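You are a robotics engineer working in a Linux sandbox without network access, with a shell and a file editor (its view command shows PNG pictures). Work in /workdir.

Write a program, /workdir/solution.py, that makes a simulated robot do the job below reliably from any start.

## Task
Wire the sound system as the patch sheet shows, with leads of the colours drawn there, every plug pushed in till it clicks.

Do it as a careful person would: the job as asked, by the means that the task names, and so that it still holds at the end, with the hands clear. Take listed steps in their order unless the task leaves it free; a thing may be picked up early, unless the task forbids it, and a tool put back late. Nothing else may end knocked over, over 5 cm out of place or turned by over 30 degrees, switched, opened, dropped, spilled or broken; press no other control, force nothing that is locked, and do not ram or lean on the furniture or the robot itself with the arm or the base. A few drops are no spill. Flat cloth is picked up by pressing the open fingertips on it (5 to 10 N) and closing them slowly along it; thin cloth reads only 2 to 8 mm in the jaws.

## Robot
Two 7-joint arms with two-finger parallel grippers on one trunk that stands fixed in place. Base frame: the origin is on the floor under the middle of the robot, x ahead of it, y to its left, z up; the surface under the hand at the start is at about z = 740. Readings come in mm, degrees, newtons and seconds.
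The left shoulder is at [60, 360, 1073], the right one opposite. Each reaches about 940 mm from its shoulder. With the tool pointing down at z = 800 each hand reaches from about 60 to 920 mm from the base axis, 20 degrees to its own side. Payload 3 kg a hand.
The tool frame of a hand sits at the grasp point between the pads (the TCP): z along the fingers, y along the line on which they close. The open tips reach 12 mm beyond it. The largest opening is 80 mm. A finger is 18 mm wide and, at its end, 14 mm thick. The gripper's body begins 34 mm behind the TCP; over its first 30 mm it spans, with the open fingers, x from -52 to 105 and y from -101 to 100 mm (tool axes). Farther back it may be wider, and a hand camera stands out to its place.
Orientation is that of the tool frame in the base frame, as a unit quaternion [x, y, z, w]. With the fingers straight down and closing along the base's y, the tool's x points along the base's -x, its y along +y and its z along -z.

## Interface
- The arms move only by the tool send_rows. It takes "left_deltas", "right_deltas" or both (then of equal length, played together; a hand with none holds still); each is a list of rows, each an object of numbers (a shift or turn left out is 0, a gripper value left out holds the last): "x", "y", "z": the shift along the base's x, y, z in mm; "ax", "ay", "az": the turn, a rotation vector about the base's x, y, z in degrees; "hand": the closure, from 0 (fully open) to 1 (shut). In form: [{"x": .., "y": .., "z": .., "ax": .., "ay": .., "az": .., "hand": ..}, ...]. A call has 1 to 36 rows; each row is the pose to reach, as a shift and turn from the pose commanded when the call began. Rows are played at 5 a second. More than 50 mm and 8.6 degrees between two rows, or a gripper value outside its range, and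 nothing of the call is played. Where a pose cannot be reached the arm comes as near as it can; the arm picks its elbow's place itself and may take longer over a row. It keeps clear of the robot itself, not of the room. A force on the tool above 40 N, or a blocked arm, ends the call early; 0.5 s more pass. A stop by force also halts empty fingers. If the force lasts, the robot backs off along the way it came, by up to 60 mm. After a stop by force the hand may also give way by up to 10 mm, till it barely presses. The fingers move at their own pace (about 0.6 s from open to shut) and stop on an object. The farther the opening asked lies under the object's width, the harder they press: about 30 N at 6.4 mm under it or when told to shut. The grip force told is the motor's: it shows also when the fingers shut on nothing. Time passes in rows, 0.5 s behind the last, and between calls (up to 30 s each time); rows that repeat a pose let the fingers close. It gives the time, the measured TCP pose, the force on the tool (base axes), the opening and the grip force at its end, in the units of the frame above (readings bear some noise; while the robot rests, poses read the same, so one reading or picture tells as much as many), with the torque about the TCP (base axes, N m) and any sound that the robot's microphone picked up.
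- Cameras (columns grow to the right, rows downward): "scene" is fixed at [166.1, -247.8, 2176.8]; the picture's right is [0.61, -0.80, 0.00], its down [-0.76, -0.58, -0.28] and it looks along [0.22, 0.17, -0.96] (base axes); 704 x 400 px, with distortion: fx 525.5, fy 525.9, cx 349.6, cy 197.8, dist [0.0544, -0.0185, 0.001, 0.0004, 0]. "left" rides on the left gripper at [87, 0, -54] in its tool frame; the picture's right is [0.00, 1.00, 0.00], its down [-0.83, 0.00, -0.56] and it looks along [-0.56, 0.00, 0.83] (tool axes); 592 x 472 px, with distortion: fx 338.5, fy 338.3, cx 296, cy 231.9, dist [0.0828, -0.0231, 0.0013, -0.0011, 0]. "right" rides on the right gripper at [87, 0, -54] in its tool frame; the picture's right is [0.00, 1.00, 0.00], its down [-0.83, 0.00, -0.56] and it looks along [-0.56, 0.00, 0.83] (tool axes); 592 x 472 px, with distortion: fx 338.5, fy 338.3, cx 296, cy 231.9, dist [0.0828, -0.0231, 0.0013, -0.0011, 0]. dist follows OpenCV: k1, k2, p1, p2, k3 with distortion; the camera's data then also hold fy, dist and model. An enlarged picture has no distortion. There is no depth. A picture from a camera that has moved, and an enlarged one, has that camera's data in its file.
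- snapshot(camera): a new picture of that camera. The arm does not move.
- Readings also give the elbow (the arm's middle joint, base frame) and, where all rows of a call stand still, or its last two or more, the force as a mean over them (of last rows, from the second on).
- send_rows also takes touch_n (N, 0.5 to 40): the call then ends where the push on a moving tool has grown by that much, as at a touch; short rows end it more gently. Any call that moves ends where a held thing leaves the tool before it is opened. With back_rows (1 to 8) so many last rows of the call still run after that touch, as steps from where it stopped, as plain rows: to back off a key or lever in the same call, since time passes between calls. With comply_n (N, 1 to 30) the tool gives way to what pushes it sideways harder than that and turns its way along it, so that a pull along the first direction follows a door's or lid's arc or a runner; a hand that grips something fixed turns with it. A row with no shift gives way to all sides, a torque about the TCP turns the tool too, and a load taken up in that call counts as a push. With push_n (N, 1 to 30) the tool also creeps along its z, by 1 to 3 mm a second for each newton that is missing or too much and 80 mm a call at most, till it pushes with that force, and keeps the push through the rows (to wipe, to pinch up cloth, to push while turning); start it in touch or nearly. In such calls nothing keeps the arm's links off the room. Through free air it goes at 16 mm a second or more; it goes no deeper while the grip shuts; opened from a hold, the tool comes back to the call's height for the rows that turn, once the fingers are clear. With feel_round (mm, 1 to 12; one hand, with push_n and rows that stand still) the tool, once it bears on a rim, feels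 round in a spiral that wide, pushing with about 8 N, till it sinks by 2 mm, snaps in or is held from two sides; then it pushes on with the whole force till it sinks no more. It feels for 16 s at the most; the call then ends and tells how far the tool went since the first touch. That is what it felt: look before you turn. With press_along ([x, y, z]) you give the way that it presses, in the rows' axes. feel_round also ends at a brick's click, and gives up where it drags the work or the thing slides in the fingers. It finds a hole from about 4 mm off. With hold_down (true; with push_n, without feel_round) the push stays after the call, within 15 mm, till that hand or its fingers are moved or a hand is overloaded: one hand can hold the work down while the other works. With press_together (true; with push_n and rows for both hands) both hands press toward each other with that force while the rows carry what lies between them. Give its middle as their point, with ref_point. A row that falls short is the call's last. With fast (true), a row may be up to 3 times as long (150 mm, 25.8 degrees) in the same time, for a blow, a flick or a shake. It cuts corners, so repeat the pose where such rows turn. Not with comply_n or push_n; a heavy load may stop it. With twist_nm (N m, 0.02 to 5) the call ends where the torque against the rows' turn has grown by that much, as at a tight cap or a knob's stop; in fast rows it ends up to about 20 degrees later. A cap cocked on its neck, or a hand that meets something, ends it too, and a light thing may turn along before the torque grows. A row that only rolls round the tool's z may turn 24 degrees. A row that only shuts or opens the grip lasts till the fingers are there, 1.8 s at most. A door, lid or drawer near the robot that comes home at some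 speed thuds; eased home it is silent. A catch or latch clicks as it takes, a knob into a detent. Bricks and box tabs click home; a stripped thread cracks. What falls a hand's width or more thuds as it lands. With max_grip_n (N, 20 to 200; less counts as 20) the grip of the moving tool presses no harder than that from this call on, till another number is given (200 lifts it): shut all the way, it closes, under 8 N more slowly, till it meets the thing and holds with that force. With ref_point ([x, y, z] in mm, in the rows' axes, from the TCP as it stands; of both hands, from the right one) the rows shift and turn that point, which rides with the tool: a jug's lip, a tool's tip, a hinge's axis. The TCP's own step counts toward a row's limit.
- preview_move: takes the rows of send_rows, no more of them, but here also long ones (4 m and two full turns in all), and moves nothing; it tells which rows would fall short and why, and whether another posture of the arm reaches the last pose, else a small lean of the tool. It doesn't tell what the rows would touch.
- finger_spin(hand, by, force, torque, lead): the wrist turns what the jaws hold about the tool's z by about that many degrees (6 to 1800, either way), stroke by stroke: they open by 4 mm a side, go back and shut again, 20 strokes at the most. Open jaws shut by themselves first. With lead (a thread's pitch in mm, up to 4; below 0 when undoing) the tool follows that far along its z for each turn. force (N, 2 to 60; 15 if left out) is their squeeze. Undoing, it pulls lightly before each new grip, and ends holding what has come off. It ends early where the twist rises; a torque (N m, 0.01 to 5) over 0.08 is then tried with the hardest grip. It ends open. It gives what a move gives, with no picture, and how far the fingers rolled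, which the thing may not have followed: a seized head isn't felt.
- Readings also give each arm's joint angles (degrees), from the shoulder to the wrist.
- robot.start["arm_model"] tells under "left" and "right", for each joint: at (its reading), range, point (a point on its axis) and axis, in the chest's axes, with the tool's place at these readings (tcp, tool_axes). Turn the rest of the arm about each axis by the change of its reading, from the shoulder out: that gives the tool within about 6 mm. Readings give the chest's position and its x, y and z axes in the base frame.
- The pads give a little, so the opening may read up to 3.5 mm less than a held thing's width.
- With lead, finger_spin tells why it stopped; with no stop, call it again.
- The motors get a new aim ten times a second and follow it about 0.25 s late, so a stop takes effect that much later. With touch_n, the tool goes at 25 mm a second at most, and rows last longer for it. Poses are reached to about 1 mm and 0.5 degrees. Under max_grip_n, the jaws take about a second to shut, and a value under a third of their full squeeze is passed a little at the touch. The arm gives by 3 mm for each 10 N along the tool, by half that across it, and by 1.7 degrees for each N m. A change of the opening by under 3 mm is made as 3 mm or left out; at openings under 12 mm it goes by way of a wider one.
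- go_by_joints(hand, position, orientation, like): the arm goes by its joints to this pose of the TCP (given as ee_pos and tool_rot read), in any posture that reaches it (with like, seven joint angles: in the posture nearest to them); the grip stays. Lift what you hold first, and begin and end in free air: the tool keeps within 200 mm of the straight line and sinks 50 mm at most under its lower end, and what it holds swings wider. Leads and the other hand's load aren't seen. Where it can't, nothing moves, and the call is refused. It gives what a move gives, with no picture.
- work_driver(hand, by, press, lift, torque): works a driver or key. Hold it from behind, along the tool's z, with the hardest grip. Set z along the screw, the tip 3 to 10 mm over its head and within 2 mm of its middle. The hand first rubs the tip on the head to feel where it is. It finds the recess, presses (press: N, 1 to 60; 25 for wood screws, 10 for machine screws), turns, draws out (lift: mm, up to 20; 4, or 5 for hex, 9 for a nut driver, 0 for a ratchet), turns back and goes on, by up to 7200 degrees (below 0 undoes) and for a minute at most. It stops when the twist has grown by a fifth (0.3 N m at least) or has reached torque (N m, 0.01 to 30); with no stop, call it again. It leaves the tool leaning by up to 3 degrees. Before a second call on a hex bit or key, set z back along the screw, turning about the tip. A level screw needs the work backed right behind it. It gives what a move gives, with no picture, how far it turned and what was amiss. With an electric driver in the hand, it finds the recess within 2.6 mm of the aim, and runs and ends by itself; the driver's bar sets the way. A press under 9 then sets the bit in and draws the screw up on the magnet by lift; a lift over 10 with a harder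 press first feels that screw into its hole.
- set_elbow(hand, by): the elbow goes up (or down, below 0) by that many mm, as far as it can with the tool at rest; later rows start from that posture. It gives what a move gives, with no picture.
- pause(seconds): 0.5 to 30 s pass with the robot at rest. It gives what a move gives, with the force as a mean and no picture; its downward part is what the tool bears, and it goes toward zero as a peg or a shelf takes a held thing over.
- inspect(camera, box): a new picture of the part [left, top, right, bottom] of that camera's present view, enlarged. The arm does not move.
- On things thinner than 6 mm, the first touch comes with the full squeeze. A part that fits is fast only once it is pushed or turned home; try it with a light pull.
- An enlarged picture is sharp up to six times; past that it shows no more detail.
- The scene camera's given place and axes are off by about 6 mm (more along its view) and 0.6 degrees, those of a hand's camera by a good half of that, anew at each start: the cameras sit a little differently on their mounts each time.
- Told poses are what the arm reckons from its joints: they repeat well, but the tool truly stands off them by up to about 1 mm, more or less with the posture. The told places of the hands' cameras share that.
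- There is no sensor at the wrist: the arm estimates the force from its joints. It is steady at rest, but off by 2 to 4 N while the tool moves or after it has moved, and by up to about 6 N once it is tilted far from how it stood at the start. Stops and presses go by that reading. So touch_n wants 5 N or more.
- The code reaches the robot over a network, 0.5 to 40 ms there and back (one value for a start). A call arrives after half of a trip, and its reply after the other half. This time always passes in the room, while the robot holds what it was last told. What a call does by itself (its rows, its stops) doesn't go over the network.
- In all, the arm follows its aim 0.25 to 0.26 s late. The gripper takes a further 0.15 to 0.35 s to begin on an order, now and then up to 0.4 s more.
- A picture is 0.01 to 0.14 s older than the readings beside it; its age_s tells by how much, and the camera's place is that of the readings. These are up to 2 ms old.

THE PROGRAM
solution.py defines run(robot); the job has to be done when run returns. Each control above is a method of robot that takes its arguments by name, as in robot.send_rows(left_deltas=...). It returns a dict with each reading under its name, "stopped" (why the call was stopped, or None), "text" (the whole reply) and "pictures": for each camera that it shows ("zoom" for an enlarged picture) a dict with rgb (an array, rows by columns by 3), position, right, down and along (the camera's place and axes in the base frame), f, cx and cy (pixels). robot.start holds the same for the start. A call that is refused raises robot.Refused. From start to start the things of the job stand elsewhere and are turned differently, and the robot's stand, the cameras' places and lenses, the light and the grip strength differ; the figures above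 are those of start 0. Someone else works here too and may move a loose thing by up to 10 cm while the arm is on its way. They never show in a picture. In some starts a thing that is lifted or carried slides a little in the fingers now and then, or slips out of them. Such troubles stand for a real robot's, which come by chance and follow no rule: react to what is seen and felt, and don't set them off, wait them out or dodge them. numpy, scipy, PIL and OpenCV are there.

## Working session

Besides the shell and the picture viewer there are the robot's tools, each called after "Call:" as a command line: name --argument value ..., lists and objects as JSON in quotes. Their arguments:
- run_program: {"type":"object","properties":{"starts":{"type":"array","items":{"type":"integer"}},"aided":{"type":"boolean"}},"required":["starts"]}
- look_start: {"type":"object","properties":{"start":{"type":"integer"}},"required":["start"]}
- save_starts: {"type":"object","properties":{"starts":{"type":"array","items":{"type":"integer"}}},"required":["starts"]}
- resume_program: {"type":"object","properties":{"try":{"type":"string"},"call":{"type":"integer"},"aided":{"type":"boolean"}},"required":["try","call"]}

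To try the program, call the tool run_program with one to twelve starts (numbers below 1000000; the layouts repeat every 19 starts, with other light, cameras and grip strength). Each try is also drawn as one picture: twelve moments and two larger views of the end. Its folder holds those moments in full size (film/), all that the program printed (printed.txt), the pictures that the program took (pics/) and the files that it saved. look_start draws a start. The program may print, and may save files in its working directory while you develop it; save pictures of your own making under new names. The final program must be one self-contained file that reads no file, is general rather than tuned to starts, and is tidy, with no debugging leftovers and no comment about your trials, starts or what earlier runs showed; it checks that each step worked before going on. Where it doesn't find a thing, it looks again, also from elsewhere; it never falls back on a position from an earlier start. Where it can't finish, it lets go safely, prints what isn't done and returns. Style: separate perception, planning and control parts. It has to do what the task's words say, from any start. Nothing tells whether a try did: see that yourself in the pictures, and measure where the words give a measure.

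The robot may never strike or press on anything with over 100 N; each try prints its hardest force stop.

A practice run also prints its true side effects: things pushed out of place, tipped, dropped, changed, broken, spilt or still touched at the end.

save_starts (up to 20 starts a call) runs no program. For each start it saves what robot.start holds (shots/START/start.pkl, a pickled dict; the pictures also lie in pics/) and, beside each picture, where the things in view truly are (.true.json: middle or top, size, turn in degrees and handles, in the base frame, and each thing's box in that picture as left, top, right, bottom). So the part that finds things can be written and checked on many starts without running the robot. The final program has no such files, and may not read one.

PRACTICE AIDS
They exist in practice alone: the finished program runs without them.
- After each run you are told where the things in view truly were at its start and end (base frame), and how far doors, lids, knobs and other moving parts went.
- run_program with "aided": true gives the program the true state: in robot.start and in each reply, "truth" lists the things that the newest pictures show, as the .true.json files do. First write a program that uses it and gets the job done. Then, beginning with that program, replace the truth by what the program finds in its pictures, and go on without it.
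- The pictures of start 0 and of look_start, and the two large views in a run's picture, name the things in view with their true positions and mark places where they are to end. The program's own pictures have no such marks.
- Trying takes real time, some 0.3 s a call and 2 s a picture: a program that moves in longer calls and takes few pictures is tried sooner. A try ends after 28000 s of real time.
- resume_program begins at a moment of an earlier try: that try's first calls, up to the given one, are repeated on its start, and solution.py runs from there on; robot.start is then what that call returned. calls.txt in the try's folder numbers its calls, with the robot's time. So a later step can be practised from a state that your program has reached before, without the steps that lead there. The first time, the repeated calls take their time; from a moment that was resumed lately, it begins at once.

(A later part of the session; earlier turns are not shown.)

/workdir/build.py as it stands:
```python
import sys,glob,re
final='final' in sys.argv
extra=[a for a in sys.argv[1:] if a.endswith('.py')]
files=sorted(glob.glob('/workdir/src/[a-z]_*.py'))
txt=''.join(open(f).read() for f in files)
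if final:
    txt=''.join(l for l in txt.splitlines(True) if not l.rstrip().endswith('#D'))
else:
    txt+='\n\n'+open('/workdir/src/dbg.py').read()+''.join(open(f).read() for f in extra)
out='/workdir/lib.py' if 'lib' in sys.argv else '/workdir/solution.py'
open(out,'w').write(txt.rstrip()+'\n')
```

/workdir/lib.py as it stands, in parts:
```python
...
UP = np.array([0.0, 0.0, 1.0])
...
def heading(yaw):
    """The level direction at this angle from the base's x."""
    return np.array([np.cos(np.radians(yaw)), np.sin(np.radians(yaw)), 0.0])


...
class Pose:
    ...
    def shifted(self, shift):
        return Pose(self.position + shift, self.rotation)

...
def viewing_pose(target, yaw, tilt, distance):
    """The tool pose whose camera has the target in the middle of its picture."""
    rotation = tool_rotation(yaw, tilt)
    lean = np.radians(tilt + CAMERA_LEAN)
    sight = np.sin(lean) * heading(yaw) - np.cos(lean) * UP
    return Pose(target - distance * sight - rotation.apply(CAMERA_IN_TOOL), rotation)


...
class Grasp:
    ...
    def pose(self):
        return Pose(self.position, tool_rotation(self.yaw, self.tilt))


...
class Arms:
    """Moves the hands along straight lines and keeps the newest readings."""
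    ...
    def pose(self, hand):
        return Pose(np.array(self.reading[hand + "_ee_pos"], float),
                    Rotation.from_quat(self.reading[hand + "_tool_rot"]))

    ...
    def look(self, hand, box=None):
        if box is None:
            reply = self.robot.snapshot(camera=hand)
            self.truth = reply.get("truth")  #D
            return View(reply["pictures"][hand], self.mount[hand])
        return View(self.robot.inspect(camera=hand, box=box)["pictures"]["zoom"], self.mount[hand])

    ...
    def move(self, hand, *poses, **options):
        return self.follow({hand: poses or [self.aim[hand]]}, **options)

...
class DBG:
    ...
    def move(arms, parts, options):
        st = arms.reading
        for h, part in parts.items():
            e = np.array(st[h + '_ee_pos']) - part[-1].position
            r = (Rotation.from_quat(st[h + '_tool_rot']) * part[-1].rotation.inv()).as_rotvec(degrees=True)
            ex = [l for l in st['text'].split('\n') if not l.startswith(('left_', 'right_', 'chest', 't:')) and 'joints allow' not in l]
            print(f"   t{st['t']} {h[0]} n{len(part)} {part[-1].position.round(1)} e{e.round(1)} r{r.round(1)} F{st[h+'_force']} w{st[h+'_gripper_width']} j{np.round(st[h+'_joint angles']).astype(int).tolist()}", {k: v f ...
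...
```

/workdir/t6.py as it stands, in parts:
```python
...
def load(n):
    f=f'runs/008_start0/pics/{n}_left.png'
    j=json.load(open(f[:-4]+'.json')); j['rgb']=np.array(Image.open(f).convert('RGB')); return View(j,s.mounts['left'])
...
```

View /workdir/runs/027_start148/film.png

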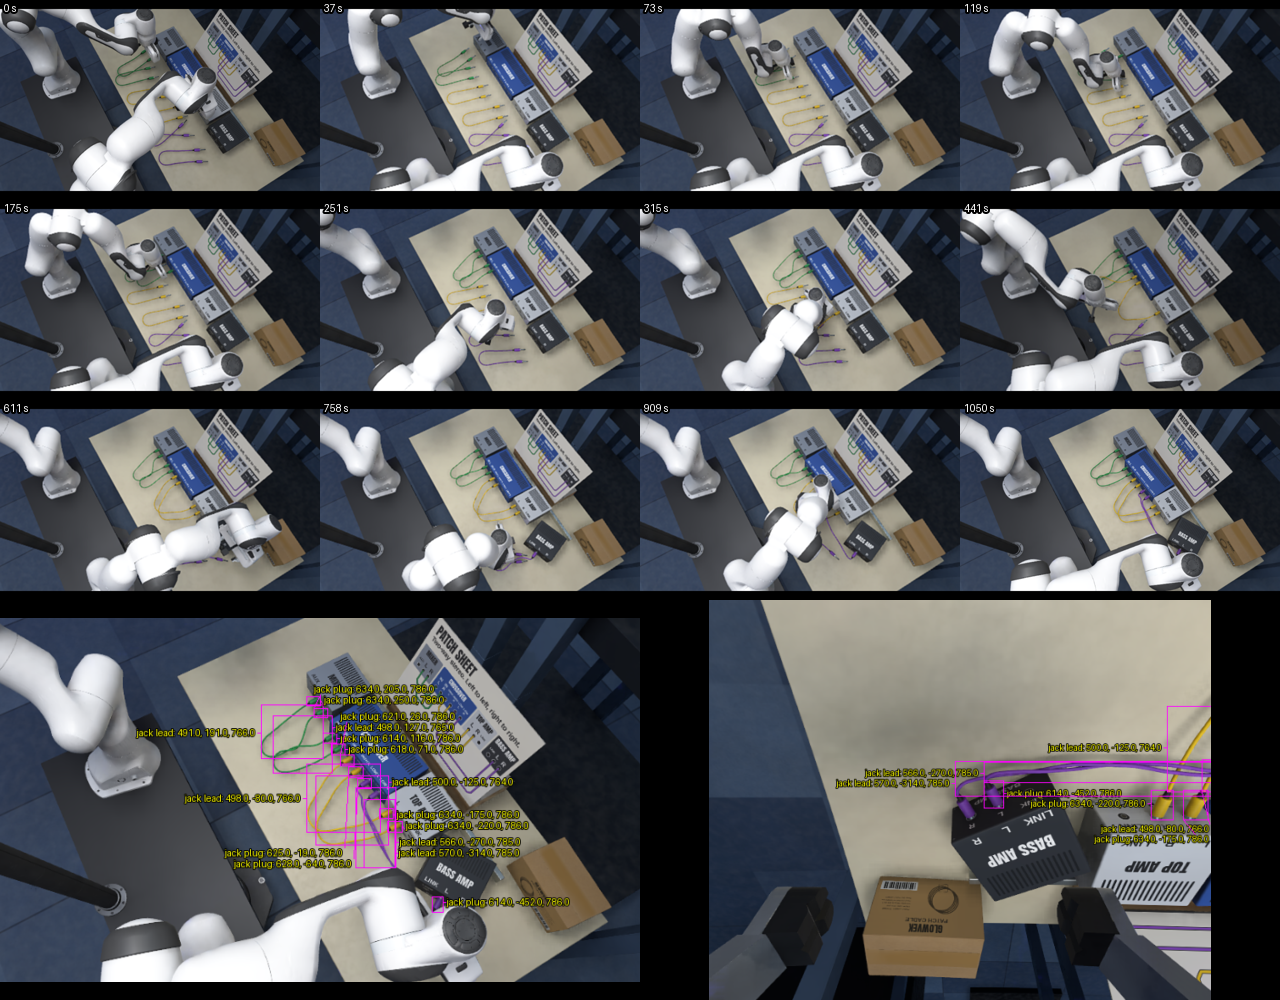

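```bash
cd /workdir && sed -n 296,432p runs/027_start148/log.txt | grep -v "^   seat\|^   top" | sed 's/ j\[[^]]*\]//; s/ r\[[^]]*\]//' | cut -c1-175
```

```text
   t619.5 r n13 [ 558.9 -464.4  761.5] e[ 0.4 -0.3 -0.2] F[-2.3, -0.4, 0.9] w21.8 {'touch_n': 9.0} 
   t620.6 r n1 [ 558.9 -464.4  761.5] e[ 0.4 -0.3 -0.1] F[-2.6, -0.4, 0.9] w3.7  
   t627.3 r n31 [ 458.8 -504.4  803. ] e[ 0.2 -0.5  0. ] F[-0.7, 0.5, 0.0] w3.7 {'touch_n': 12.0} 
   t630.2 r n12 [ 458.8 -504.4  756.6] e[ 0.2 -0.6  0.2] F[-0.4, 0.0, 0.6] w3.7 {'touch_n': 9.0} 
   t631.4 r n1 [ 459.  -505.   756.8] e[ 0.   0.  -0.1] F[-0.3, 0.0, 0.3] w31.9  
   t634.4 r n7 [ 447.  -505.   816.8] e[ 0.3  0.2 -0.3] F[-1.1, -1.0, -1.0] w31.9 {'touch_n': 7.0} 
   t642.2 r n19 [ 411.4 -505.   995. ] e[-0.4 -0.5  0.1] F[-3.6, 0.0, -2.2] w49.7 {'touch_n': 7.0} 
   t644.0 r n6 [ 602.4 -400.5  986.9] e[ 0.2 -0.  -0.5] F[-2.6, 0.1, 0.8] w79.9  
SEATS {(3, 1): [1.2, 0.0]}
   t646.4 r n5 [ 480.1 -447.2 1069.1] e[-0.1 -0.7  0.3] F[-2.9, 0.0, 0.8] w79.9  
SCAN 35 2 [(3, 1)] [(626, -396, 2, 1.0), (490, -449, -24, 1.67), (509, -416, -34, 1.6)] -> [([0, -1], 25.0, 464), ([2, 1], 3.0, 416)] -10.0
   t650.8 r n4 [ 430.1 -557.2 1069.1] e[-0.2 -0.7 -1.5] F[-0.6, 3.4, -2.1] w80.1  
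SCAN 36 2 [(3, 1)] [(632, -384, 2, 1.0), (510, -416, -38, 1.75), (490, -449, -27, 1.72)] -> [([0, -1], 25.0, 68), ([1, 2], 2.9, 416)] -10.0
   t654.6 r n6 [ 430.2 -337.2 1069.1] e[ 0.2 -0.9 -0.6] F[-4.1, -1.5, -0.1] w79.9  
SCAN 37 2 [(3, 1)] [(631, -407, 2, 1.0), (512, -418, -35, 1.73), (491, -450, -23, 1.71)] -> [([0, -1], 25.0, 232), ([2, 1], 3.1, 420)] -10.0
   t660.4 r n10 [ 460.  -707.2 1069.1] e[ 0.3  0.1 -3.6] F[0.1, 5.7, -7.1] w80.1  
SCAN 38 2 [(3, 1)] [(628, -367, 2, 1.0), (489, -449, -27, 1.75), (509, -415, -39, 1.7)] -> [([0, -1], 25.0, 48), ([1, 2], 30.0, 847)] -28.6
   t666.5 r n13 [ 460.2 -187.2 1069.1] e[ 0.1  0.4 -0. ] F[-3.4, -0.4, 0.2] w79.9  ['heard: thud']
SCAN 39 2 [(3, 1)] [(628, -424, 2, 1.0), (481, -342, -14, 1.74), (512, -418, -37, 1.67), (492, -451, -26, 1.66)] -> [([0, 1], 30.0, 570), ([2, 3], 3.5, 420)] 7.9
STEP 2 (1, 4) right [ 481. -342.  746.] -14 0.61 stuck 2
   t671.6 r n8 [ 382.1 -398.7  957.8] e[-0.3 -0.1  0. ] F[-1.4, 0.3, 0.0] w79.9  
   t674.7 r n13 [ 382.2 -268.7  957.8] e[-0.2 -0.6 -0.7] F[-1.2, -0.3, 0.1] w79.9  
   t676.9 r n8 [ 469.2 -333.7  975.9] e[ 0.  -0.9 -0.4] F[-3.9, 1.9, 0.5] w79.9  
CLOSE 40 []
GRASP 0 True [0.2 1.1 0. ] -1 1.71 0 Grasp(position=array([ 479.34, -340.61,  754.5 ]), yaw=-14.799999999999955, tilt=12, opening=28, along=-2, hover=0.0, gate=array([0., 0., 
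   t681.6 r n8 [590.5 -53.8 904.4] e[-0.7  0.  -0.6] F[-2.7, 0.1, 1.4] w79.9  
locate (1, 4) [4, 5] [-0.4  0.9  0. ] -0.2
   t684.2 r n8 [ 479.3 -340.6  872. ] e[ 0.1 -0.6  0.4] F[-2.5, -0.8, -0.7] w27.7  
   t685.1 r n2 [ 479.3 -340.6  804.5] e[ 0.4 -0.2  0.7] F[-1.5, 0.7, 0.3] w27.7  
   t688.3 r n13 [ 479.3 -340.6  754.5] e[-0.1 -0.3  0.4] F[-1.8, -0.3, 1.0] w27.7 {'touch_n': 9.0} 
   t689.4 r n1 [ 479.3 -340.6  754.5] e[-0.1 -0.3  0.5] F[-1.6, 0.0, 1.2] w14.3  
   t704.9 r n28 [567.3 -51.9 822. ] e[ 0.1 -2.3 -0.6] F[-1.5, -7.3, -2.8] w14.3 {'touch_n': 12.0} 
   t707.0 r n4 [584.3 -52.  792.8] e[ 0.5 -2.6 -0.5] F[-2.6, -3.9, -0.6] w14.3 {'touch_n': 12.0} 
   t712.8 r n4 [584.3 -52.  792.8] e[25.5 -1.6  0.5] F[-1.1, 0.6, -1.2] w14.5 {'push_n': 25.0, 'feel_round': 4.0} ['the right tool went since the first touch: [8.0, -0.7, 0.5]
   t715.9 r n13 [609.8 -53.6 793.3] e[ 1.4  0.1 -0.3] F[-23.2, -3.9, 5.5] w14.3 {'push_n': 24.0} 
   t719.0 r n13 [619.8 -52.1 791. ] e[-8.2 -1.3  2. ] F[-23.0, -4.7, 4.4] w14.3 {'push_n': 24.0} 
   t722.1 r n13 [620.1 -51.7 791.4] e[-7.9 -1.5  1.6] F[-23.0, -3.5, 4.3] w14.3 {'push_n': 24.0} 
   t724.7 r n10 [584.3 -53.1 793. ] e[-1.7 -2.5  1.1] F[-2.5, -2.9, -1.1] w14.5  
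   t725.4 r n1 [584.3 -52.  792.8] e[-1.5 -2.5  2.1] F[-1.5, -3.7, -0.3] w14.5  
   t732.6 r n4 [584.3 -52.  792.8] e[25.5 -1.7  0.5] F[-3.4, -1.2, -0.2] w14.5 {'push_n': 25.0, 'feel_round': 9.0} ['the right tool went since the first touch: [8.7, -0.4, -0.
   t735.7 r n13 [609.8 -53.7 793.3] e[ 1.1  0.1 -0.7] F[-25.6, -5.2, 3.3] w14.5 {'push_n': 24.0} 
   t738.9 r n13 [620.4 -51.7 791.4] e[-8.7 -2.   0.9] F[-22.1, -4.0, 1.6] w14.5 {'push_n': 24.0} 
   t742.0 r n13 [619.9 -52.2 791.7] e[-7.7 -1.2  0.8] F[-21.1, -3.6, 1.7] w14.5 {'push_n': 24.0} 
   t744.3 r n9 [584.3 -53.3 792.5] e[ 4.5 -3.   0.7] F[11.3, 2.1, -5.1] w14.5  
   t745.0 r n1 [584.3 -52.  792.8] e[ 0.7 -4.1 -0.5] F[4.7, -3.1, -2.8] w14.5  
PUSH (1, 4) False False [-34.3  -4.   -0.5] [-0.    0.98 -0.25]
   t746.4 r n4 [570.  -56.1 792.3] e[-0.4 -2.1  1.3] F[-0.2, 0.0, 1.0] w14.5  
   t747.1 r n1 [569.6 -58.2 822. ] e[-0.3 -0.4  0. ] F[-2.5, -1.9, -1.1] w14.5  
   t749.6 r n10 [ 479.3 -340.6  822. ] e[-0.7  0.4 -0.1] F[-0.8, 2.2, -0.9] w14.3  
   t750.3 r n1 [ 479.3 -340.6  805.5] e[-0.3  0.3 -0.2] F[-0.7, 0.6, 2.0] w14.3  
   t753.4 r n13 [ 479.3 -340.6  755.5] e[-0.4  0.8 -0.3] F[-1.8, 0.0, 0.7] w14.3 {'touch_n': 9.0} 
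   t754.7 r n1 [ 478.9 -339.8  755.2] e[-0.7  0.3  0. ] F[-1.6, -0.7, 1.6] w28.4  
   t757.6 r n7 [ 466.9 -339.8  815.2] e[-0.7  0.5 -0.4] F[-1.6, 0.6, -0.7] w28.4 {'touch_n': 7.0} 
   t765.5 r n19 [ 430.9 -339.8  995. ] e[-0.6  0.1 -0.2] F[-2.1, 1.8, -1.5] w50.4 {'touch_n': 7.0} 
   t767.2 r n6 [ 480.1 -396.6 1069.1] e[-1.   0.8 -0. ] F[-2.6, 1.0, -0.7] w80.1  
SCAN 42 2 [(3, 1)] [(626, -401, 2, 1.0), (511, -417, -34, 1.73), (481, -342, -59, 1.68), (491, -450, -22, 1.54), (590, -469, 20, 1.2)] -> [([0, 2], 30.0, 589), ([1, 3], 3.0, 4
STEP 2 (1, 4) right [ 481. -342.  746.] -59 0.7 stuck 3
   t774.1 r n8 [ 398.2 -376.6  957.8] e[-0.6  0.4 -0.5] F[-1.3, 2.7, 2.2] w80.1  
   t777.2 r n13 [ 398.2 -246.6  957.8] e[-0.8  0.5  0.1] F[-2.7, -1.3, -1.3] w80.1  
   t779.4 r n8 [ 485.2 -311.6  975.9] e[-0.3 -0.2 -0.5] F[-5.2, 1.2, 1.3] w80.1  
CLOSE 43 []
GRASP 0 True [ 0.4 -0.8  0. ] -1 1.75 0 Grasp(position=array([ 480.55, -340.71,  754.5 ]), yaw=-60.0, tilt=12, opening=28, along=-2, hover=0.0, gate=array([0., 0., 0.]))
   t783.8 r n8 [590.1 -53.  904.4] e[-0.5  0.9  0.1] F[-3.1, -0.2, 0.5] w80.1  
locate (1, 4) [4, 5] [-21.2  -4.3   0. ] -1.4
   t785.5 r n5 [617.7  14.5 986.9] e[-0.7  0.6 -1.1] F[-1.4, -1.7, -0.3] w80.1  
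TRACK 1 (array([-20.16,  -4.24,   0.  ]), np.float64(-1.25))
   t789.0 r n6 [568.5 -56.1 904.4] e[-0.1  1.2  0.1] F[-0.5, 0.5, -0.5] w80.1  
locate (1, 4) [4, 5] [ 0.5 -0.1  0. ] -1.4
   t791.9 r n9 [ 480.6 -340.7  872. ] e[-0.5  0.5 -0.1] F[0.6, 1.6, -1.0] w27.7  
   t792.8 r n2 [ 480.6 -340.7  804.5] e[-0.6  0.  -0.4] F[-0.3, 0.2, 0.4] w27.7  
   t795.9 r n13 [ 480.6 -340.7  754.5] e[-0.4  0.9 -0.3] F[-0.2, 1.1, 0.3] w27.7 {'touch_n': 9.0} 
   t797.2 r n1 [ 480.6 -340.7  754.5] e[-0.4  1.  -0.4] F[-0.1, 1.2, 0.2] w14.7  
   t812.5 r n27 [546.2 -54.6 822. ] e[-0.6 -0.6 -0.7] F[-3.1, -3.3, -0.5] w14.7 {'touch_n': 12.0} 
   t814.6 r n4 [563.1 -55.1 791.8] e[-0.9 -0.5 -0.4] F[-3.0, -4.2, 0.0] w14.7 {'touch_n': 12.0} 
   t821.0 r n4 [563.1 -55.1 791.8] e[55.5 -7.6  0.6] F[-2.0, 0.1, -2.3] w14.7 {'push_n': 25.0, 'feel_round': 4.0} ['the right tool went since the first touch: [47.3, -7.2, 1.3
PUSH (1, 4) True True [20.5 -6.8  0.6] [-0.08 -0.02  0.02]
   t822.1 r n1 [618.6 -62.7 792.4] e[0.1 0.  0.1] F[-2.8, 1.4, -1.3] w24.6  
   t825.1 r n7 [606.6 -62.7 852.4] e[ 1.   0.1 -0.2] F[-1.4, 1.5, -0.1] w24.6 {'touch_n': 7.0} 
   t831.4 r n15 [578.1 -62.7 995. ] e[ 0.6  0.3 -0.2] F[-1.6, 0.5, -1.3] w49.7 {'touch_n': 7.0} 
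   t833.1 r n6 [598.   10.6 986.9] e[ 0.  -0.3 -0.1] F[-1.7, -1.0, 1.5] w79.6  
TRACK 1 (array([12.3 , -6.45,  0.  ]), np.float64(4.25))
   t837.7 r n11 [ 480.1 -396.  1069.1] e[0.3 0.1 0.3] F[-1.3, 0.6, 0.5] w79.6  
SCAN 45 2 [] [(491, -450, -24, 1.77), (511, -417, -37, 1.67), (590, -468, 19, 1.18)] -> [([0, 1], 3.0, 420)] 20.0
STEP 2 (1, 5) right [ 511. -417.  746.] -37 0.46 stuck 0
   t841.9 r n8 [ 418.  -460.8  957.8] e[0.2 0.5 0.7] F[-1.7, 0.0, 1.0] w79.6  
   t845.1 r n13 [ 418.1 -330.8  957.8] e[1.  0.6 0.2] F[-0.5, -0.3, 0.8] w79.6  
   t847.2 r n8 [ 505.1 -395.8  975.9] e[ 1.  -0.4 -0.1] F[-3.0, 0.3, 0.3] w79.6  
CLOSE 46 []
GRASP 0 True [-0.3 -0.1  0. ] 2 1.73 0 Grasp(position=array([ 509.13, -415.74,  754.5 ]), yaw=-35.19999999999999, tilt=12, opening=23, along=-2, hover=18.0, gate=array([-24.51
   t851.3 r n8 [ 588.5 -111.3  904.4] e[0.3 0.5 0.4] F[-1.6, -0.8, 0.7] w79.6  
locate (1, 5) [5] [0.6 0.1 0. ] 2.8
   t853.7 r n8 [ 484.6 -398.4  872. ] e[ 0.7 -0.2  0.4] F[0.9, 3.0, 0.4] w0.0  
   t854.6 r n2 [ 484.6 -398.4  821. ] e[ 0.7  0.1 -0.4] F[-0.9, 0.6, 0.4] w0.0  
   t857.7 r n13 [ 484.6 -398.4  771. ] e[ 0.3  0.  -0.2] F[-1.4, 1.1, 1.3] w0.0 {'touch_n': 9.0} 
   t859.5 r n6 [ 509.1 -415.7  771. ] e[ 0.6  0.3 -0.6] F[-1.9, 1.2, -0.7] w0.0 {'touch_n': 12.0} 
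   t860.6 r n1 [ 509.1 -415.7  771. ] e[ 0.7  0.3 -0.6] F[-1.9, 1.3, -0.8] w23.1  
   t862.3 r n6 [ 509.1 -415.7  754.5] e[0.7 0.3 0.3] F[-2.5, 0.4, 0.3] w23.1 {'touch_n': 9.0} 
   t863.4 r n1 [ 509.1 -415.7  754.5] e[0.7 0.3 0.2] F[-2.5, 0.6, 0.2] w14.5  
   t865.3 r n7 [ 484.6 -398.4  758.7] e[0.7 0.2 0.3] F[-0.4, -1.7, -1.7] w14.5 {'touch_n': 12.0} 
   t880.7 r n27 [ 566.3 -112.3  822. ] e[ 1.1  0.  -0.1] F[-2.6, 0.1, 0.0] w14.5 {'touch_n': 12.0} 
   t882.7 r n4 [ 583.3 -111.5  792.7] e[ 0.  -0.6 -0.2] F[-4.1, -0.5, 2.2] w14.5 {'touch_n': 12.0} 
   t889.7 r n4 [ 583.3 -111.5  792.7] e[23.   1.4  1.1] F[-3.3, -0.8, -1.7] w14.5 {'push_n': 25.0, 'feel_round': 4.0} ['the right tool went since the first touch: [14.6, 1.4, 
   t892.9 r n13 [ 606.3 -110.1  793.8] e[ 2.5  0.3 -0.9] F[-25.4, -3.2, 3.8] w14.5 {'push_n': 24.0} 
   t896.0 r n13 [ 618.2 -108.6  791.5] e[-8.2 -1.1  1.5] F[-23.8, -3.3, 4.1] w14.5 {'push_n': 24.0} 
   t899.1 r n13 [ 618.8 -108.5  791.5] e[-7.6 -0.9  1.1] F[-22.4, -1.9, 2.8] w14.5 {'push_n': 24.0} 
   t901.6 r n10 [ 583.2 -110.8  792.6] e[3.6 1.4 0.8] F[15.1, 10.2, -7.5] w15.0  
   t902.4 r n1 [ 583.3 -111.5  792.7] e[3.  2.1 0.6] F[13.8, 11.2, -11.4] w14.7  
   t908.7 r n4 [ 583.3 -111.5  792.7] e[37.2  2.3  0.6] F[-4.1, -0.3, 1.0] w14.7 {'push_n': 25.0, 'feel_round': 9.0} ['the right tool went since the first touch: [33.7, -0.1, 
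PUSH (1, 5) True True [2.3 0.6 0.6] [-0.09  0.22  0.31]
   t909.8 r n1 [ 620.5 -109.2  793.3] e[0. 0. 0.] F[-2.5, 0.0, 0.5] w24.6  
   t912.8 r n7 [ 608.5 -109.2  853.3] e[-0.   0.2 -0.5] F[-0.4, 0.9, -1.5] w24.6 {'touch_n': 7.0} 
   t919.1 r n15 [ 580.2 -109.2  995. ] e[ 0.4 -0.1 -0.3] F[-2.5, 1.1, -0.7] w49.7 {'touch_n': 7.0} 
   t920.8 r n6 [ 480.2 -279.3 1069.1] e[-0.2  0.1 -0.8] F[-1.8, 1.2, -0.4] w79.6  
SCAN 48 2 [(1, 5)] [(642, -92, 3, 1.0), (484, -397, -74, 1.78), (590, -482, 18, 1.17)] -> [([1, 0], 4.4, 444)] 15.3
STEP 2 (3, 2) right [ 484. -397.  746.] -74 0.76 stuck 0
   t925.5 r n8 [ 408.9 -428.6  957.8] e[ 0.1  0.1 -0.2] F[-1.6, -0.2, -1.4] w79.6  
   t928.6 r n13 [ 408.9 -298.6  957.8] e[ 0.2  0.2 -0.6] F[0.2, -1.3, -0.2] w79.6  
   t930.8 r n8 [ 495.9 -363.6  975.9] e[ 0.4 -0.7 -0.4] F[-2.9, 0.0, 1.6] w79.6  
CLOSE 49 []
GRASP 0 True [-0.5  2.5  0. ] 0 1.73 0 Grasp(position=array([ 482.56, -392.86,  754.5 ]), yaw=-74.0, tilt=12, opening=28, along=-2, hover=0.0, gate=array([0., 0., 0.]))
   t934.3 r n6 [ 576.7 -446.4  904.4] e[-0.3 -0.8 -0.4] F[-2.0, 0.9, 0.5] w79.6  
locate (3, 2) [] [0. 0. 0.] 2.1
   t936.2 r n5 [ 602.4 -400.4  986.9] e[-0.1 -0.1 -0.5] F[-2.0, -1.1, -0.4] w79.6  
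TRACK 3 (array([-33.17, -54.77,   0.  ]), np.float64(18.5))
   t938.8 r n4 [ 570.7 -462.3  986.9] e[ 0.4 -0.6 -0.6] F[-1.0, 0.9, -0.3] w79.6  
   t941.5 r n5 [ 561.9 -513.7  904.4] e[ 0.1  0.  -0.2] F[-2.2, -0.1, 0.1] w79.6  
locate (3, 2) [0, 2] [-0.5 -0.   0. ] 20.6
   t945.0 r n13 [ 482.6 -392.9  872. ] e[ 0.3  0.2 -0.6] F[-1.8, -0.9, 0.6] w27.7  
   t946.0 r n2 [ 482.6 -392.9  804.5] e[ 0.3  0.1 -1.6] F[-2.3, -0.3, -1.5] w27.7  
   t947.9 r n13 [ 482.6 -392.9  754.5] e[ 0.1  1.3 28.3] F[-2.1, 0.9, 0.5] w27.7 {'touch_n': 9.0} ["stopped in row 7 (right hand): the force on the tool changed by as much as 
MISSED 27.7 [ 0.1  1.3 28.3]
```

```bash
cd /workdir && ls runs/027_start148/pics | tail -80 | tr '\n' ' '; echo; grep -n "" runs/027_start148/calls.txt | sed -n '270,300p' | cut -c1-110; cat src/dbg.py | head -70
```

```text
364_right.json 364_right.png 366_right.json 366_right.png 369_right.json 369_right.png 376_right.json 376_right.png 400_right.json 400_right.png 402_right.json 402_right.png 404_right.json 404_right.png 406_right.json 406_right.png 408_right.json 408_right.png 410_right.json 410_right.png 412_right.json 412_right.png 420_right.json 420_right.png 426_right.json 426_right.png 428_right.json 428_right.png 430_right.json 430_right.png 432_right.json 432_right.png 434_right.json 434_right.png 436_right.json 436_right.png 448_right.json 448_right.png 461_right.json 461_right.png 463_right.json 463_right.png 465_right.json 465_right.png 467_right.json 467_right.png 469_right.json 469_right.png 471_right.json 471_right.png 473_right.json 473_right.png 475_right.json 475_right.png 484_right.json 484_right.png 486_right.json 486_right.png 488_right.json 488_right.png 490_right.json 490_right.png 492_right.json 492_right.png 499_right.json 499_right.png 506_right.json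 506_right.png 510_left.json 510_left.png 512_left.json 512_left.png 516_right.json 516_right.png 518_right.json 518_right.png 520_right.json 520_right.png 523_right.json 523_right.png 
270:270 563.9 s snapshot
271:271 567.0 s send_rows
272:272 567.0 s snapshot
273:273 569.1 s send_rows
274:274 569.1 s snapshot
275:275 574.3 s send_rows
276:276 575.3 s send_rows
277:277 578.4 s send_rows
278:278 579.5 s send_rows
279:279 582.2 s send_rows
280:280 583.6 s send_rows
281:281 584.8 s send_rows
282:282 587.8 s send_rows
283:283 595.5 s send_rows
284:284 598.6 s send_rows
285:285 601.2 s go_by_joints
286:286 601.3 s snapshot
287:287 605.9 s send_rows
288:288 605.9 s snapshot
289:289 609.0 s send_rows
290:290 609.0 s snapshot
291:291 611.2 s send_rows
292:292 611.2 s snapshot
293:293 615.3 s send_rows
294:294 616.4 s send_rows
295:295 619.5 s send_rows
296:296 620.6 s send_rows
297:297 627.3 s send_rows
298:298 630.2 s send_rows
299:299 631.4 s send_rows
300:300 634.4 s send_rows
import builtins, pickle, time
_LOG = open('log.txt', 'w') if __name__ != 'lib' else None
def print(*a, **k):
    if _LOG is None: return builtins.print(*a, **k)
    builtins.print(*a, **k, file=_LOG); _LOG.flush()
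    if a and isinstance(a[0], str) and a[0].startswith(('Not done', 'All leads', 'SUMMARY')): builtins.print(*a, **k)
np.set_printoptions(precision=2, suppress=True, linewidth=200)


class DBG:
    n = 0
    t0 = time.time()
    @staticmethod
    def move(arms, parts, options):
        st = arms.reading
        for h, part in parts.items():
            e = np.array(st[h + '_ee_pos']) - part[-1].position
            r = (Rotation.from_quat(st[h + '_tool_rot']) * part[-1].rotation.inv()).as_rotvec(degrees=True)
            ex = [l for l in st['text'].split('\n') if not l.startswith(('left_', 'right_', 'chest', 't:')) and 'joints allow' not in l]
            print(f"   t{st['t']} {h[0]} n{len(part)} {part[-1].position.round(1)} e{e.round(1)} r{r.round(1)} F{st[h+'_force']} w{st[h+'_gripper_width']} j{np.round(st[h+'_joint angles']).astype(int).tolist()}", {k: v for k, v in options.items() if k != 'press_along'} or '', [x[:130] for x in ex] or '')
    @staticmethod
    def save(name, obj):
        DBG.n += 1
        pickle.dump(obj, open(f'd{DBG.n:03d}_{name}.pkl', 'wb'))
        return DBG.n
    @staticmethod
    def state(job, view):
        return dict(picture=view.picture, mount=job.arms.mount[job.working], mounts=job.arms.mount, hand=job.working, plugged=dict(job.plugged), hues=job.sheet.hues,
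                    units=[(u.middle, u.yaw, u.count, u.pitch) for u in job.units], row=(job.row.origin, job.row.yaw, job.row.depth), tops=job.tops, t=job.arms.reading['t'],
                    truth=getattr(job.arms, 'truth', None), last_seen={c: [(p.position, p.yaw) for p in l] for c, l in job.last_seen.items()})
    @staticmethod
    def scan(job, view, colour, begun, ends, leads, certainty):
        ix = lambda p: ends.index(p) if p in ends else -1
        n = DBG.save('scan', dict(DBG.state(job, view), colour=colour, begun=begun, ends=[(p.position, p.yaw, p.score) for p in ends],
                              leads=[([ix(p) for p in l.plugs], l.path, l.cost) for l in leads]))
        print('SCAN', n, colour, begun, [(*p.position[:2].round().astype(int).tolist(), round(p.yaw), round(p.score, 2)) for p in ends],
              '->', [([ix(p) for p in l.plugs], round(float(l.cost), 1), round(path_length(l.path))) for l in leads], round(certainty, 1))
    @staticmethod
    def close(job, views, lead):
        p = lead.plugs[0]
        n = DBG.save('close', dict(DBG.state(job, views[-1]), pictures=[v.picture for v in views], colour=p.colour, plug=(p.position, p.yaw, p.score), path=lead.path, eye=(lead.view.picture, lead.view.position)))
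        T = [t for t in (job.arms.truth or []) if t['name'] == 'jack plug']
        print('CLOSE', n, [(t['centre'], t.get('yaw'), t.get('tilt')) for t in T if np.linalg.norm(t['centre'] - p.point(12)) < 25])
    @staticmethod
    def held(job, hand, grasp, label):
        view = job.arms.look(hand)
        pose = job.arms.pose(hand)
        n = DBG.save('held', dict(DBG.state(job, view), label=label, grasp=(grasp.position, grasp.yaw, grasp.tilt, grasp.opening, grasp.along), pose=(pose.position, pose.rotation.as_quat())))
        T = [t for t in (job.arms.truth or []) if t['name'] == 'jack plug']
        if T:
            u = job.units[label[0]]
            want = pose.position + (12 - grasp.along) * heading(u.yaw) - (grasp.position[2] - TABLE_Z - 8) * UP
            t = min(T, key=lambda t: np.linalg.norm(t['centre'] - want))
            print('HELD', n, (t['centre'] - want).round(1), {k: v for k, v in t.items() if k not in ('centre', 'name', 'box')})
    @staticmethod
    def end(job):
        for left in (120, -200):
            view = job.look_from(viewing_pose(job.row.point(left, 100), job.row.yaw, -20, 380))
            DBG.save('end', DBG.state(job, view))
    @staticmethod
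    def finish():
        L = open('log.txt').read()
        print('SUMMARY', {k: L.count(k) for k in ('STEP', 'SCAN', 'FETCH', 'MISSED', 'PUSH', 'snap', 'RESEAT', 'SNAG', 'TRACK', 'pop', 'thud')}, 'real', round(time.time() - DBG.t0))
```

```bash
cd /workdir && cat > t13.py <<'E'
import pickle,sys,glob,cv2,numpy as np
run=sys.argv[1]
ims=[]
for n in sys.argv[2:]:
    f=glob.glob(f'runs/{run}/d{int(n):03d}_*.pkl')[0]
    d=pickle.load(open(f,'rb'))
    im=np.ascontiguousarray(d['picture']['rgb'][:,:,::-1]); cv2.putText(im,f"{n} t{d['t']}",(5,20),0,.6,(0,255,255),1); ims.append(im)
while len(ims)%2: ims.append(ims[0]*0)
cv2.imwrite('v/m.png',np.vstack([np.hstack(ims[i:i+2]) for i in range(0,len(ims),2)]))
E
python3 t13.py 027_start148 33 35 36 38
```

```text
(no output)
```

View /workdir/v/m.png

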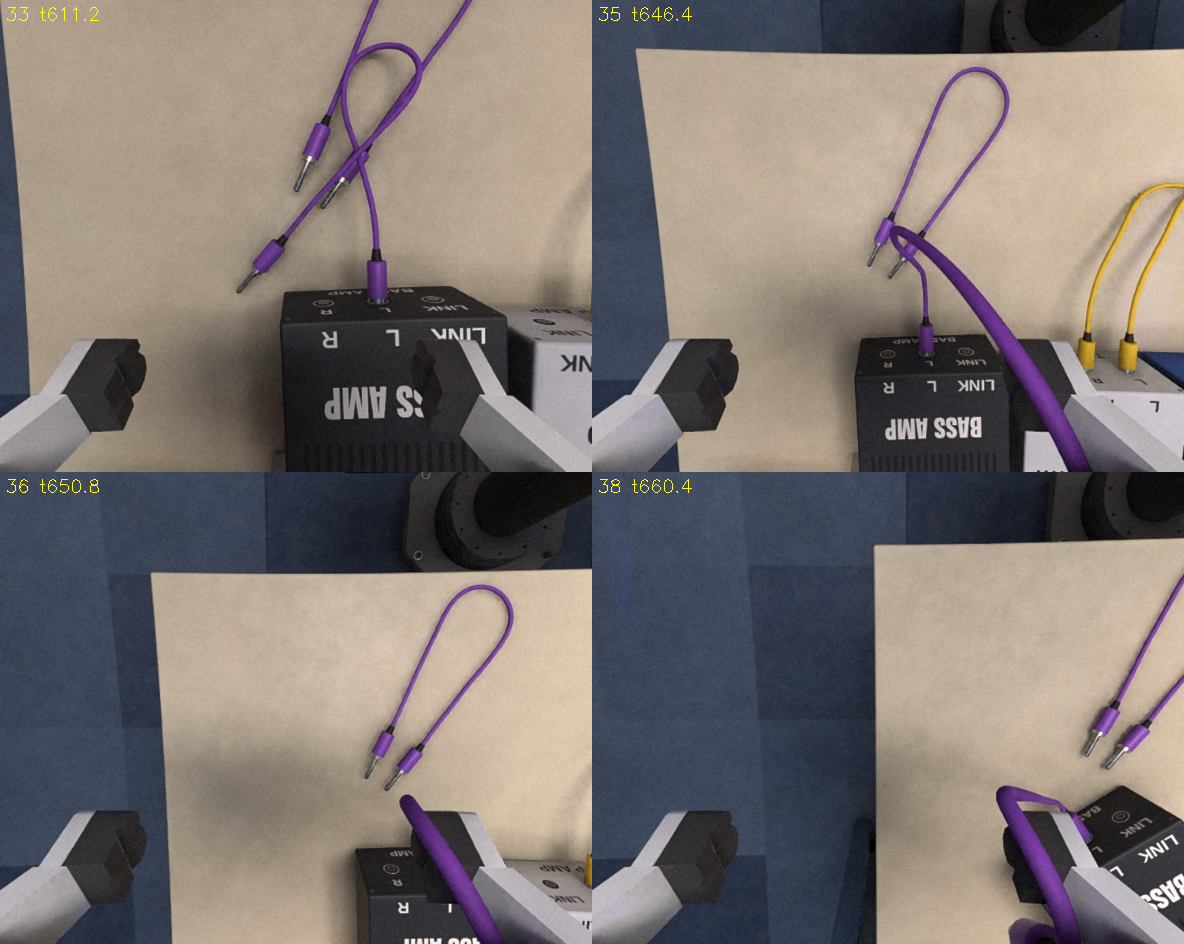

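```bash
cd /workdir && grep -l "heard: thud" runs/*/log.txt; for f in $(grep -l "heard: thud" runs/0[12]*/log.txt); do echo $f; grep -B14 "heard: thud" $f | grep "^[A-Z]" | cut -c1-120; done; cat mkexp.py; cat src/a_base.py
```

```text
runs/013_start99/log.txt
runs/016_start110/log.txt
runs/016_start113/log.txt
runs/026_start129/log.txt
runs/027_start148/log.txt
runs/013_start99/log.txt
CLOSE 44 []
GRASP inf False [0. 0. 0.] 0 1.67 None None
FETCH (Grasp(position=array([412.76,  21.74, 761.5 ]), yaw=11.399811971664604, tilt=4.0, opening=14.0, along=-309.0, hov
runs/016_start110/log.txt
RESEAT (3, 1) 0.7509829637387212 True False [-0.8  0.5 -1. ]
CLOSE 76 []
GRASP inf False [0. 0. 0.] 0 0.0 None None
FETCH (Grasp(position=array([ 502.85, -308.45,  756.  ]), yaw=20.116423236768213, tilt=4.0, opening=14.0, along=-77.0, h
runs/016_start113/log.txt
CLOSE 17 []
GRASP 175 True [ 0.8 -0.   0. ] 0 1.76 28 Grasp(position=array([661.89, 132.16, 754.5 ]), yaw=20.0, tilt=12, opening=35,
FETCH (Grasp(position=array([619.81, 139.04, 755.5 ]), yaw=-8.917630794243848, tilt=4.0, opening=14.0, along=-37.0, hove
runs/026_start129/log.txt
CLOSE 31 []
GRASP inf True [-1.3  3.6  0. ] -4 1.52 None None
FETCH (Grasp(position=array([ 489.61, -367.18,  781.  ]), yaw=-58.69118130571937, tilt=4.0, opening=14.0, along=-117.0, 
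runs/027_start148/log.txt
SEATS {(3, 1): [1.2, 0.0]}
SCAN 35 2 [(3, 1)] [(626, -396, 2, 1.0), (490, -449, -24, 1.67), (509, -416, -34, 1.6)] -> [([0, -1], 25.0, 464), ([2, 1
SCAN 36 2 [(3, 1)] [(632, -384, 2, 1.0), (510, -416, -38, 1.75), (490, -449, -27, 1.72)] -> [([0, -1], 25.0, 68), ([1, 2
SCAN 37 2 [(3, 1)] [(631, -407, 2, 1.0), (512, -418, -35, 1.73), (491, -450, -23, 1.71)] -> [([0, -1], 25.0, 232), ([2, 
SCAN 38 2 [(3, 1)] [(628, -367, 2, 1.0), (489, -449, -27, 1.75), (509, -415, -39, 1.7)] -> [([0, -1], 25.0, 48), ([1, 2]
import zlib,base64,sys,pickle,glob,numpy as np,subprocess
# mkexp.py RUN N [extra python for job] : resume with the state of dump N
run,n=sys.argv[1],int(sys.argv[2]); extra=sys.argv[3] if len(sys.argv)>3 else ''
d=pickle.load(open(glob.glob(f'/workdir/runs/{run}/d{n:03d}_*.pkl')[0],'rb'))
start=int(run.split('start')[1])%19
st=pickle.load(open(f'/workdir/shots/{start}/start.pkl','rb'))
L=lambda a:np.asarray(a).tolist()
open('/workdir/t_exp.py','w').write(f'''

def run(robot):
    import zlib, base64
    robot.start.setdefault("arm_model", {st["arm_model"]!r})
    job = Job(robot)
    job.row = Row(np.array({L(d['row'][0])}), {float(d['row'][1])})
    job.units = [Unit(np.array(m), y, c, p) for m, y, c, p in {[(L(m),float(y),c,float(p)) for m,y,c,p in d['units']]}]
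    job.arms.mount = {{h: np.array(m) for h, m in {({h:L(m) for h,m in d['mounts'].items()})}.items()}}
    job.sheet = Sheet([3, 6, 3, 3], {[float(h) for h in d['hues']]}, [Link(0, ((0, 1), (1, 0))), Link(0, ((0, 2), (1, 1))), Link(1, ((1, 2), (2, 0))), Link(1, ((1, 3), (2, 1))), Link(2, ((1, 4), (3, 1))), Link(2, ((1, 5), (3, 2)))])
    job.plugged = {d['plugged']!r}
    job.arms.rise({d['hand']!r}, CLEAR_Z + 100)
    job.row.depth = 350.0
    job.tops = pickle.loads(zlib.decompress(base64.b64decode({base64.b64encode(zlib.compress(pickle.dumps([t.astype(np.float16) for t in d['tops']]))).decode()!r})))
    job.tops = [t.astype(np.float32) for t in job.tops]
    {extra}
    for _ in range(2):
        for colour in range(3):
            job.wire(colour)
        unsure = job.check_seats(list(job.plugged))
        if not job.faults([]):
            break
    DBG.end(job)
    job.stand_clear()
    print("Not done", job.faults(unsure))
    DBG.finish()
''')
subprocess.run(['python3','build.py','t_exp.py'],cwd='/workdir')
print('call', [l.split()[0] for l in open(f'/workdir/runs/{run}/calls.txt') if l[0].isdigit() and float(l.split()[1])<=d['t']+0.01][-1])
"""Wires the sound system as its patch sheet shows.

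Perception reads the sheet and finds the sockets, the plugs and the cords with the hand cameras.
Planning picks the next plug and a grasp that meets nothing else. Control picks the plug up, pushes
it in till it clicks and checks each step. Lengths are in mm and angles in degrees, in the base
frame unless said otherwise.
"""
import contextlib
import itertools
from dataclasses import dataclass, field, replace

import cv2
import numpy as np
from scipy import ndimage, optimize
from scipy.spatial import cKDTree
from scipy.spatial.transform import Rotation

HANDS = ("left", "right")
UP = np.array([0.0, 0.0, 1.0])
TABLE_Z = 740.0
CAMERA_IN_TOOL = np.array([87.0, 0.0, -54.0])
CAMERA_LEAN = 34.0            # between the hand camera's line of sight and the fingers
FINGER_DEPTH = 100.0          # how far the fingertips are before that camera
FULL_OPENING = 80.0

UNIT_HEIGHT = 87.0
SOCKET_HEIGHT = 46.0
SOCKET_PITCH = 45.0
UNIT_MARGIN = 34.0            # from a unit's outer socket to its side

BARREL_RADIUS = 8.0
BARREL_HALF = 15.0            # places on a plug are counted from the barrel's middle, toward the tip
SHOULDER_AT = 19.0
TIP_AT = 49.0
BOOT_END_AT = -25.0
PIN_RADIUS = 3.2
CORD_RADIUS = 2.5
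CORD_LENGTH = 418.0
LYING_HEIGHT = 6.5            # at which plugs and cords on the table are mapped


# ----------------------------------------------------------------------------------------------
# Geometry
# ----------------------------------------------------------------------------------------------

def unit(vector):
    vector = np.asarray(vector, float)
    return vector / max(np.linalg.norm(vector), 1e-9)


def heading(yaw):
    """The level direction at this angle from the base's x."""
    return np.array([np.cos(np.radians(yaw)), np.sin(np.radians(yaw)), 0.0])


def yaw_of(vector):
    return float(np.degrees(np.arctan2(vector[1], vector[0])))


def wrap(angle):
    return (angle + 180.0) % 360.0 - 180.0


def grid(along, across):
    return np.stack(np.meshgrid(along, across), -1).reshape(-1, 2)


def local(points, origin, yaw):
    """Level points as (along, across) from a place and heading."""
    offsets = np.asarray(points)[..., :2] - origin[:2]
    return offsets @ heading(yaw)[:2], offsets @ heading(yaw + 90)[:2]


def path_length(path):
    return float(np.linalg.norm(np.diff(path, axis=0), axis=1).sum())


def resampled(path, spacing):
    lengths = np.r_[0, np.cumsum(np.linalg.norm(np.diff(path, axis=0), axis=1))]
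    return np.stack([np.interp(np.arange(0, lengths[-1] + 1e-6, spacing), lengths, column) for column in path.T], -1)


def beside(path, offsets):
    """For each point of a path, the points that lie so far to its left."""
    normals = np.gradient(path, axis=0)
    normals[:, :2], normals[:, 2:] = normals[:, 1::-1] * [-1, 1], 0
    return path[:, None] + offsets[:, None] * (normals / np.linalg.norm(normals + 1e-9, axis=1, keepdims=True))[:, None]


def turning(path):
    """By how much a path turns to the left in all."""
    steps = np.diff(path, axis=0)
    angles = np.unwrap(np.arctan2(steps[:, 1], steps[:, 0]))
    return float(np.degrees(angles[-1] - angles[0]))


def tool_rotation(yaw, tilt):
    """Fingers down and leaning by tilt toward the heading yaw, with the camera behind them."""
    return Rotation.from_euler("ZY", [yaw, 180.0 - tilt], degrees=True)


@dataclass
class Pose:
    position: np.ndarray
    rotation: Rotation

    def shifted(self, shift):
        return Pose(self.position + shift, self.rotation)

    def to_base(self, points):
        return self.position + self.rotation.apply(np.array(points, float))

    def to_tool(self, points):
        return self.rotation.inv().apply(np.asarray(points, float) - self.position)


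def viewing_pose(target, yaw, tilt, distance):
    """The tool pose whose camera has the target in the middle of its picture."""
    rotation = tool_rotation(yaw, tilt)
    lean = np.radians(tilt + CAMERA_LEAN)
    sight = np.sin(lean) * heading(yaw) - np.cos(lean) * UP
    return Pose(target - distance * sight - rotation.apply(CAMERA_IN_TOOL), rotation)


@dataclass
class Row:
    """The line on the table along which the units' fronts stand."""
    origin: np.ndarray
    yaw: float
    depth: float = np.inf     # of the table before it

    def point(self, left, before=0.0, up=0.0):
        return self.origin + left * heading(self.yaw + 90) - before * heading(self.yaw) + up * UP

    def left(self, points):
        return (np.asarray(points)[..., :2] - self.origin[:2]) @ heading(self.yaw + 90)[:2]

    def before(self, points):
        return (self.origin[:2] - np.asarray(points)[..., :2]) @ heading(self.yaw)[:2]


@dataclass
class Unit:
    """A box with a level row of sockets in its front, counted from the left."""
    middle: np.ndarray        # of the row of sockets
    yaw: float                # the way into them
    count: int
    pitch: float

    def socket(self, index):
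        return self.middle + ((self.count - 1) / 2 - index) * self.pitch * heading(self.yaw + 90)

    def front(self):
        return Row(np.r_[self.middle[:2], TABLE_Z], self.yaw)

    def half_width(self):
        return (self.count - 1) / 2 * self.pitch + UNIT_MARGIN


# ----------------------------------------------------------------------------------------------
# Perception: cameras
# ----------------------------------------------------------------------------------------------

class View:
    """A picture with its camera model; mount corrects the camera's told place (shift, turn)."""

    def __init__(self, picture, mount=None):
        self.picture = picture
        self.rgb = np.ascontiguousarray(picture["rgb"], dtype=np.uint8)
        u, _, vt = np.linalg.svd(np.array([picture[k] for k in ("right", "down", "along")], float))
        self.told_axes = u @ vt
        self.told_position = np.array(picture["position"], float)
        self.matrix = np.array([[picture["f"], 0, picture["cx"]],
                                [0, picture.get("fy", picture["f"]), picture["cy"]], [0, 0, 1.0]])
        self.distortion = np.array(picture.get("dist", np.zeros(5)), float)
        self.set_mount(np.zeros(6) if mount is None else mount)

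    def set_mount(self, mount):
        self.position = self.told_position + mount[:3] @ self.told_axes
        self.axes = Rotation.from_rotvec(mount[3:], degrees=True).as_matrix() @ self.told_axes

    def project(self, points):
        """Pixels of the points; those far out of sight get a place outside the picture."""
        local = (np.asarray(points, float) - self.position) @ self.axes.T
        depth = np.maximum(local[..., 2], 1e-3)
        x, y = (np.clip(local[..., k] / depth, -1.3, 1.3) for k in (0, 1))
        k1, k2, p1, p2, k3 = self.distortion
        r2 = x * x + y * y
        gain = 1 + r2 * (k1 + r2 * (k2 + r2 * k3))
        bent = (x * gain + 2 * p1 * x * y + p2 * (r2 + 2 * x * x),
                y * gain + 2 * p2 * x * y + p1 * (r2 + 2 * y * y))
        return np.stack([self.matrix[k, k] * bent[k] + self.matrix[k, 2] for k in (0, 1)], -1)

    def rays(self, pixels):
        flat = cv2.undistortPoints(np.array(pixels, float).reshape(-1, 1, 2), self.matrix, self.distortion)
        return np.c_[flat[:, 0], np.ones(len(flat))] @ self.axes

    def on_plane(self, pixels, point, normal):
        rays = self.rays(pixels)
        return self.position + rays * (((point - self.position) @ normal) / (rays @ normal))[:, None]

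    def at_height(self, points, z):
        """Slides points along their lines of sight to the height z."""
        rays = np.asarray(points, float) - self.position
        return self.position + rays * ((z - self.position[2]) / rays[..., 2])[..., None]

    def flatten(self, corner, down, across, shape):
        """The picture as it lies on a plane, and which of its cells the camera sees."""
        rows, columns = np.indices(shape)
        points = corner + rows[..., None] * down + columns[..., None] * across
        pixels = self.project(points).astype(np.float32)
        image = cv2.remap(self.rgb, pixels[..., 0], pixels[..., 1], cv2.INTER_LINEAR)
        height, width = self.rgb.shape[:2]
        seen = ((pixels >= 1) & (pixels <= [width - 2, height - 2])).all(-1)
        return image, seen & ~self.behind_fingers(points)

    def behind_fingers(self, points):
        """Whether the wide open fingers may hide the points."""
        local = (points - self.position) @ self.told_axes.T
        shift = (self.position - self.told_position) @ self.told_axes.T
        x, y = ((local[..., k] / local[..., 2] * (FINGER_DEPTH - shift[2]) + shift[k]) / FINGER_DEPTH for k in (0, 1))
        return (np.abs(x) > 0.31) & (y > 0.255 + np.maximum(0.0, 0.62 * (np.abs(x) - 0.62)))

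    def box_around(self, points):
        pixels = self.project(points)
        height, width = self.rgb.shape[:2]
        low = np.clip(np.floor(pixels.min(0)), 0, [width - 20, height - 20])
        high = np.clip(np.ceil(pixels.max(0)), low + 20, [width, height])
        return [int(v) for v in (*low, *high)]


def hsv(rgb):
    """Hue in degrees, saturation and value of a picture that runs from 0 to about 1."""
    return cv2.split(cv2.cvtColor(np.asarray(rgb, np.float32), cv2.COLOR_RGB2HSV))


def balanced(rgb, where):
    """The picture scaled so that the pale surface that fills most of where comes out white."""
    pixels = rgb[where].astype(np.float32)
    pixels = pixels[pixels.sum(1) >= np.percentile(pixels.sum(1), 55)] if len(pixels) else np.full((1, 3), 255.0)
    return rgb.astype(np.float32) / np.maximum(np.median(pixels, 0), 20).astype(np.float32)


def blue_mask(image):
    hue, saturation, value = hsv(cv2.GaussianBlur(image, (0, 0), 1.0))
    return (np.abs(wrap(hue - 224)) < 16) & (saturation > 0.52) & (value > 0.3)


def sample(image, rows, columns):
    """The picture's values between its pixels."""
    shape = np.shape(rows)
    places = [np.asarray(a, np.float32).reshape(-1, shape[-1]) for a in (columns, rows)]
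    return cv2.remap(image, *places, cv2.INTER_LINEAR).reshape(shape + image.shape[2:])
```

```bash
cd /workdir && cat > t_exp.py <<'E'

def run(robot):
    arms = Arms(robot)
    def shots(name):
        v = arms.look("left"); cv2.imwrite(f"x_{name}_l.png", v.rgb[:, :, ::-1])
        v = arms.look("right"); cv2.imwrite(f"x_{name}_r.png", v.rgb[:, :, ::-1])
    arms.move("left", viewing_pose(np.array([450., -490., 830.]), -75, 28, 400), opening=80)
    shots("a")
    way = heading(0)
    arms.move("right", arms.pose("right"), opening=32)
    out = UP - 0.2 * way
    arms.move("right", arms.aim["right"].shifted(60 * out), **arms.GENTLY)
    shots("b")
    arms.move("right", arms.aim["right"].shifted(80 * out), opening=50, **arms.GENTLY)
    shots("c")
    arms.move("right", arms.aim["right"].shifted(98 * out), opening=50, **arms.GENTLY)
    shots("d")
E
python3 build.py t_exp.py
```

```text
(no output)
```

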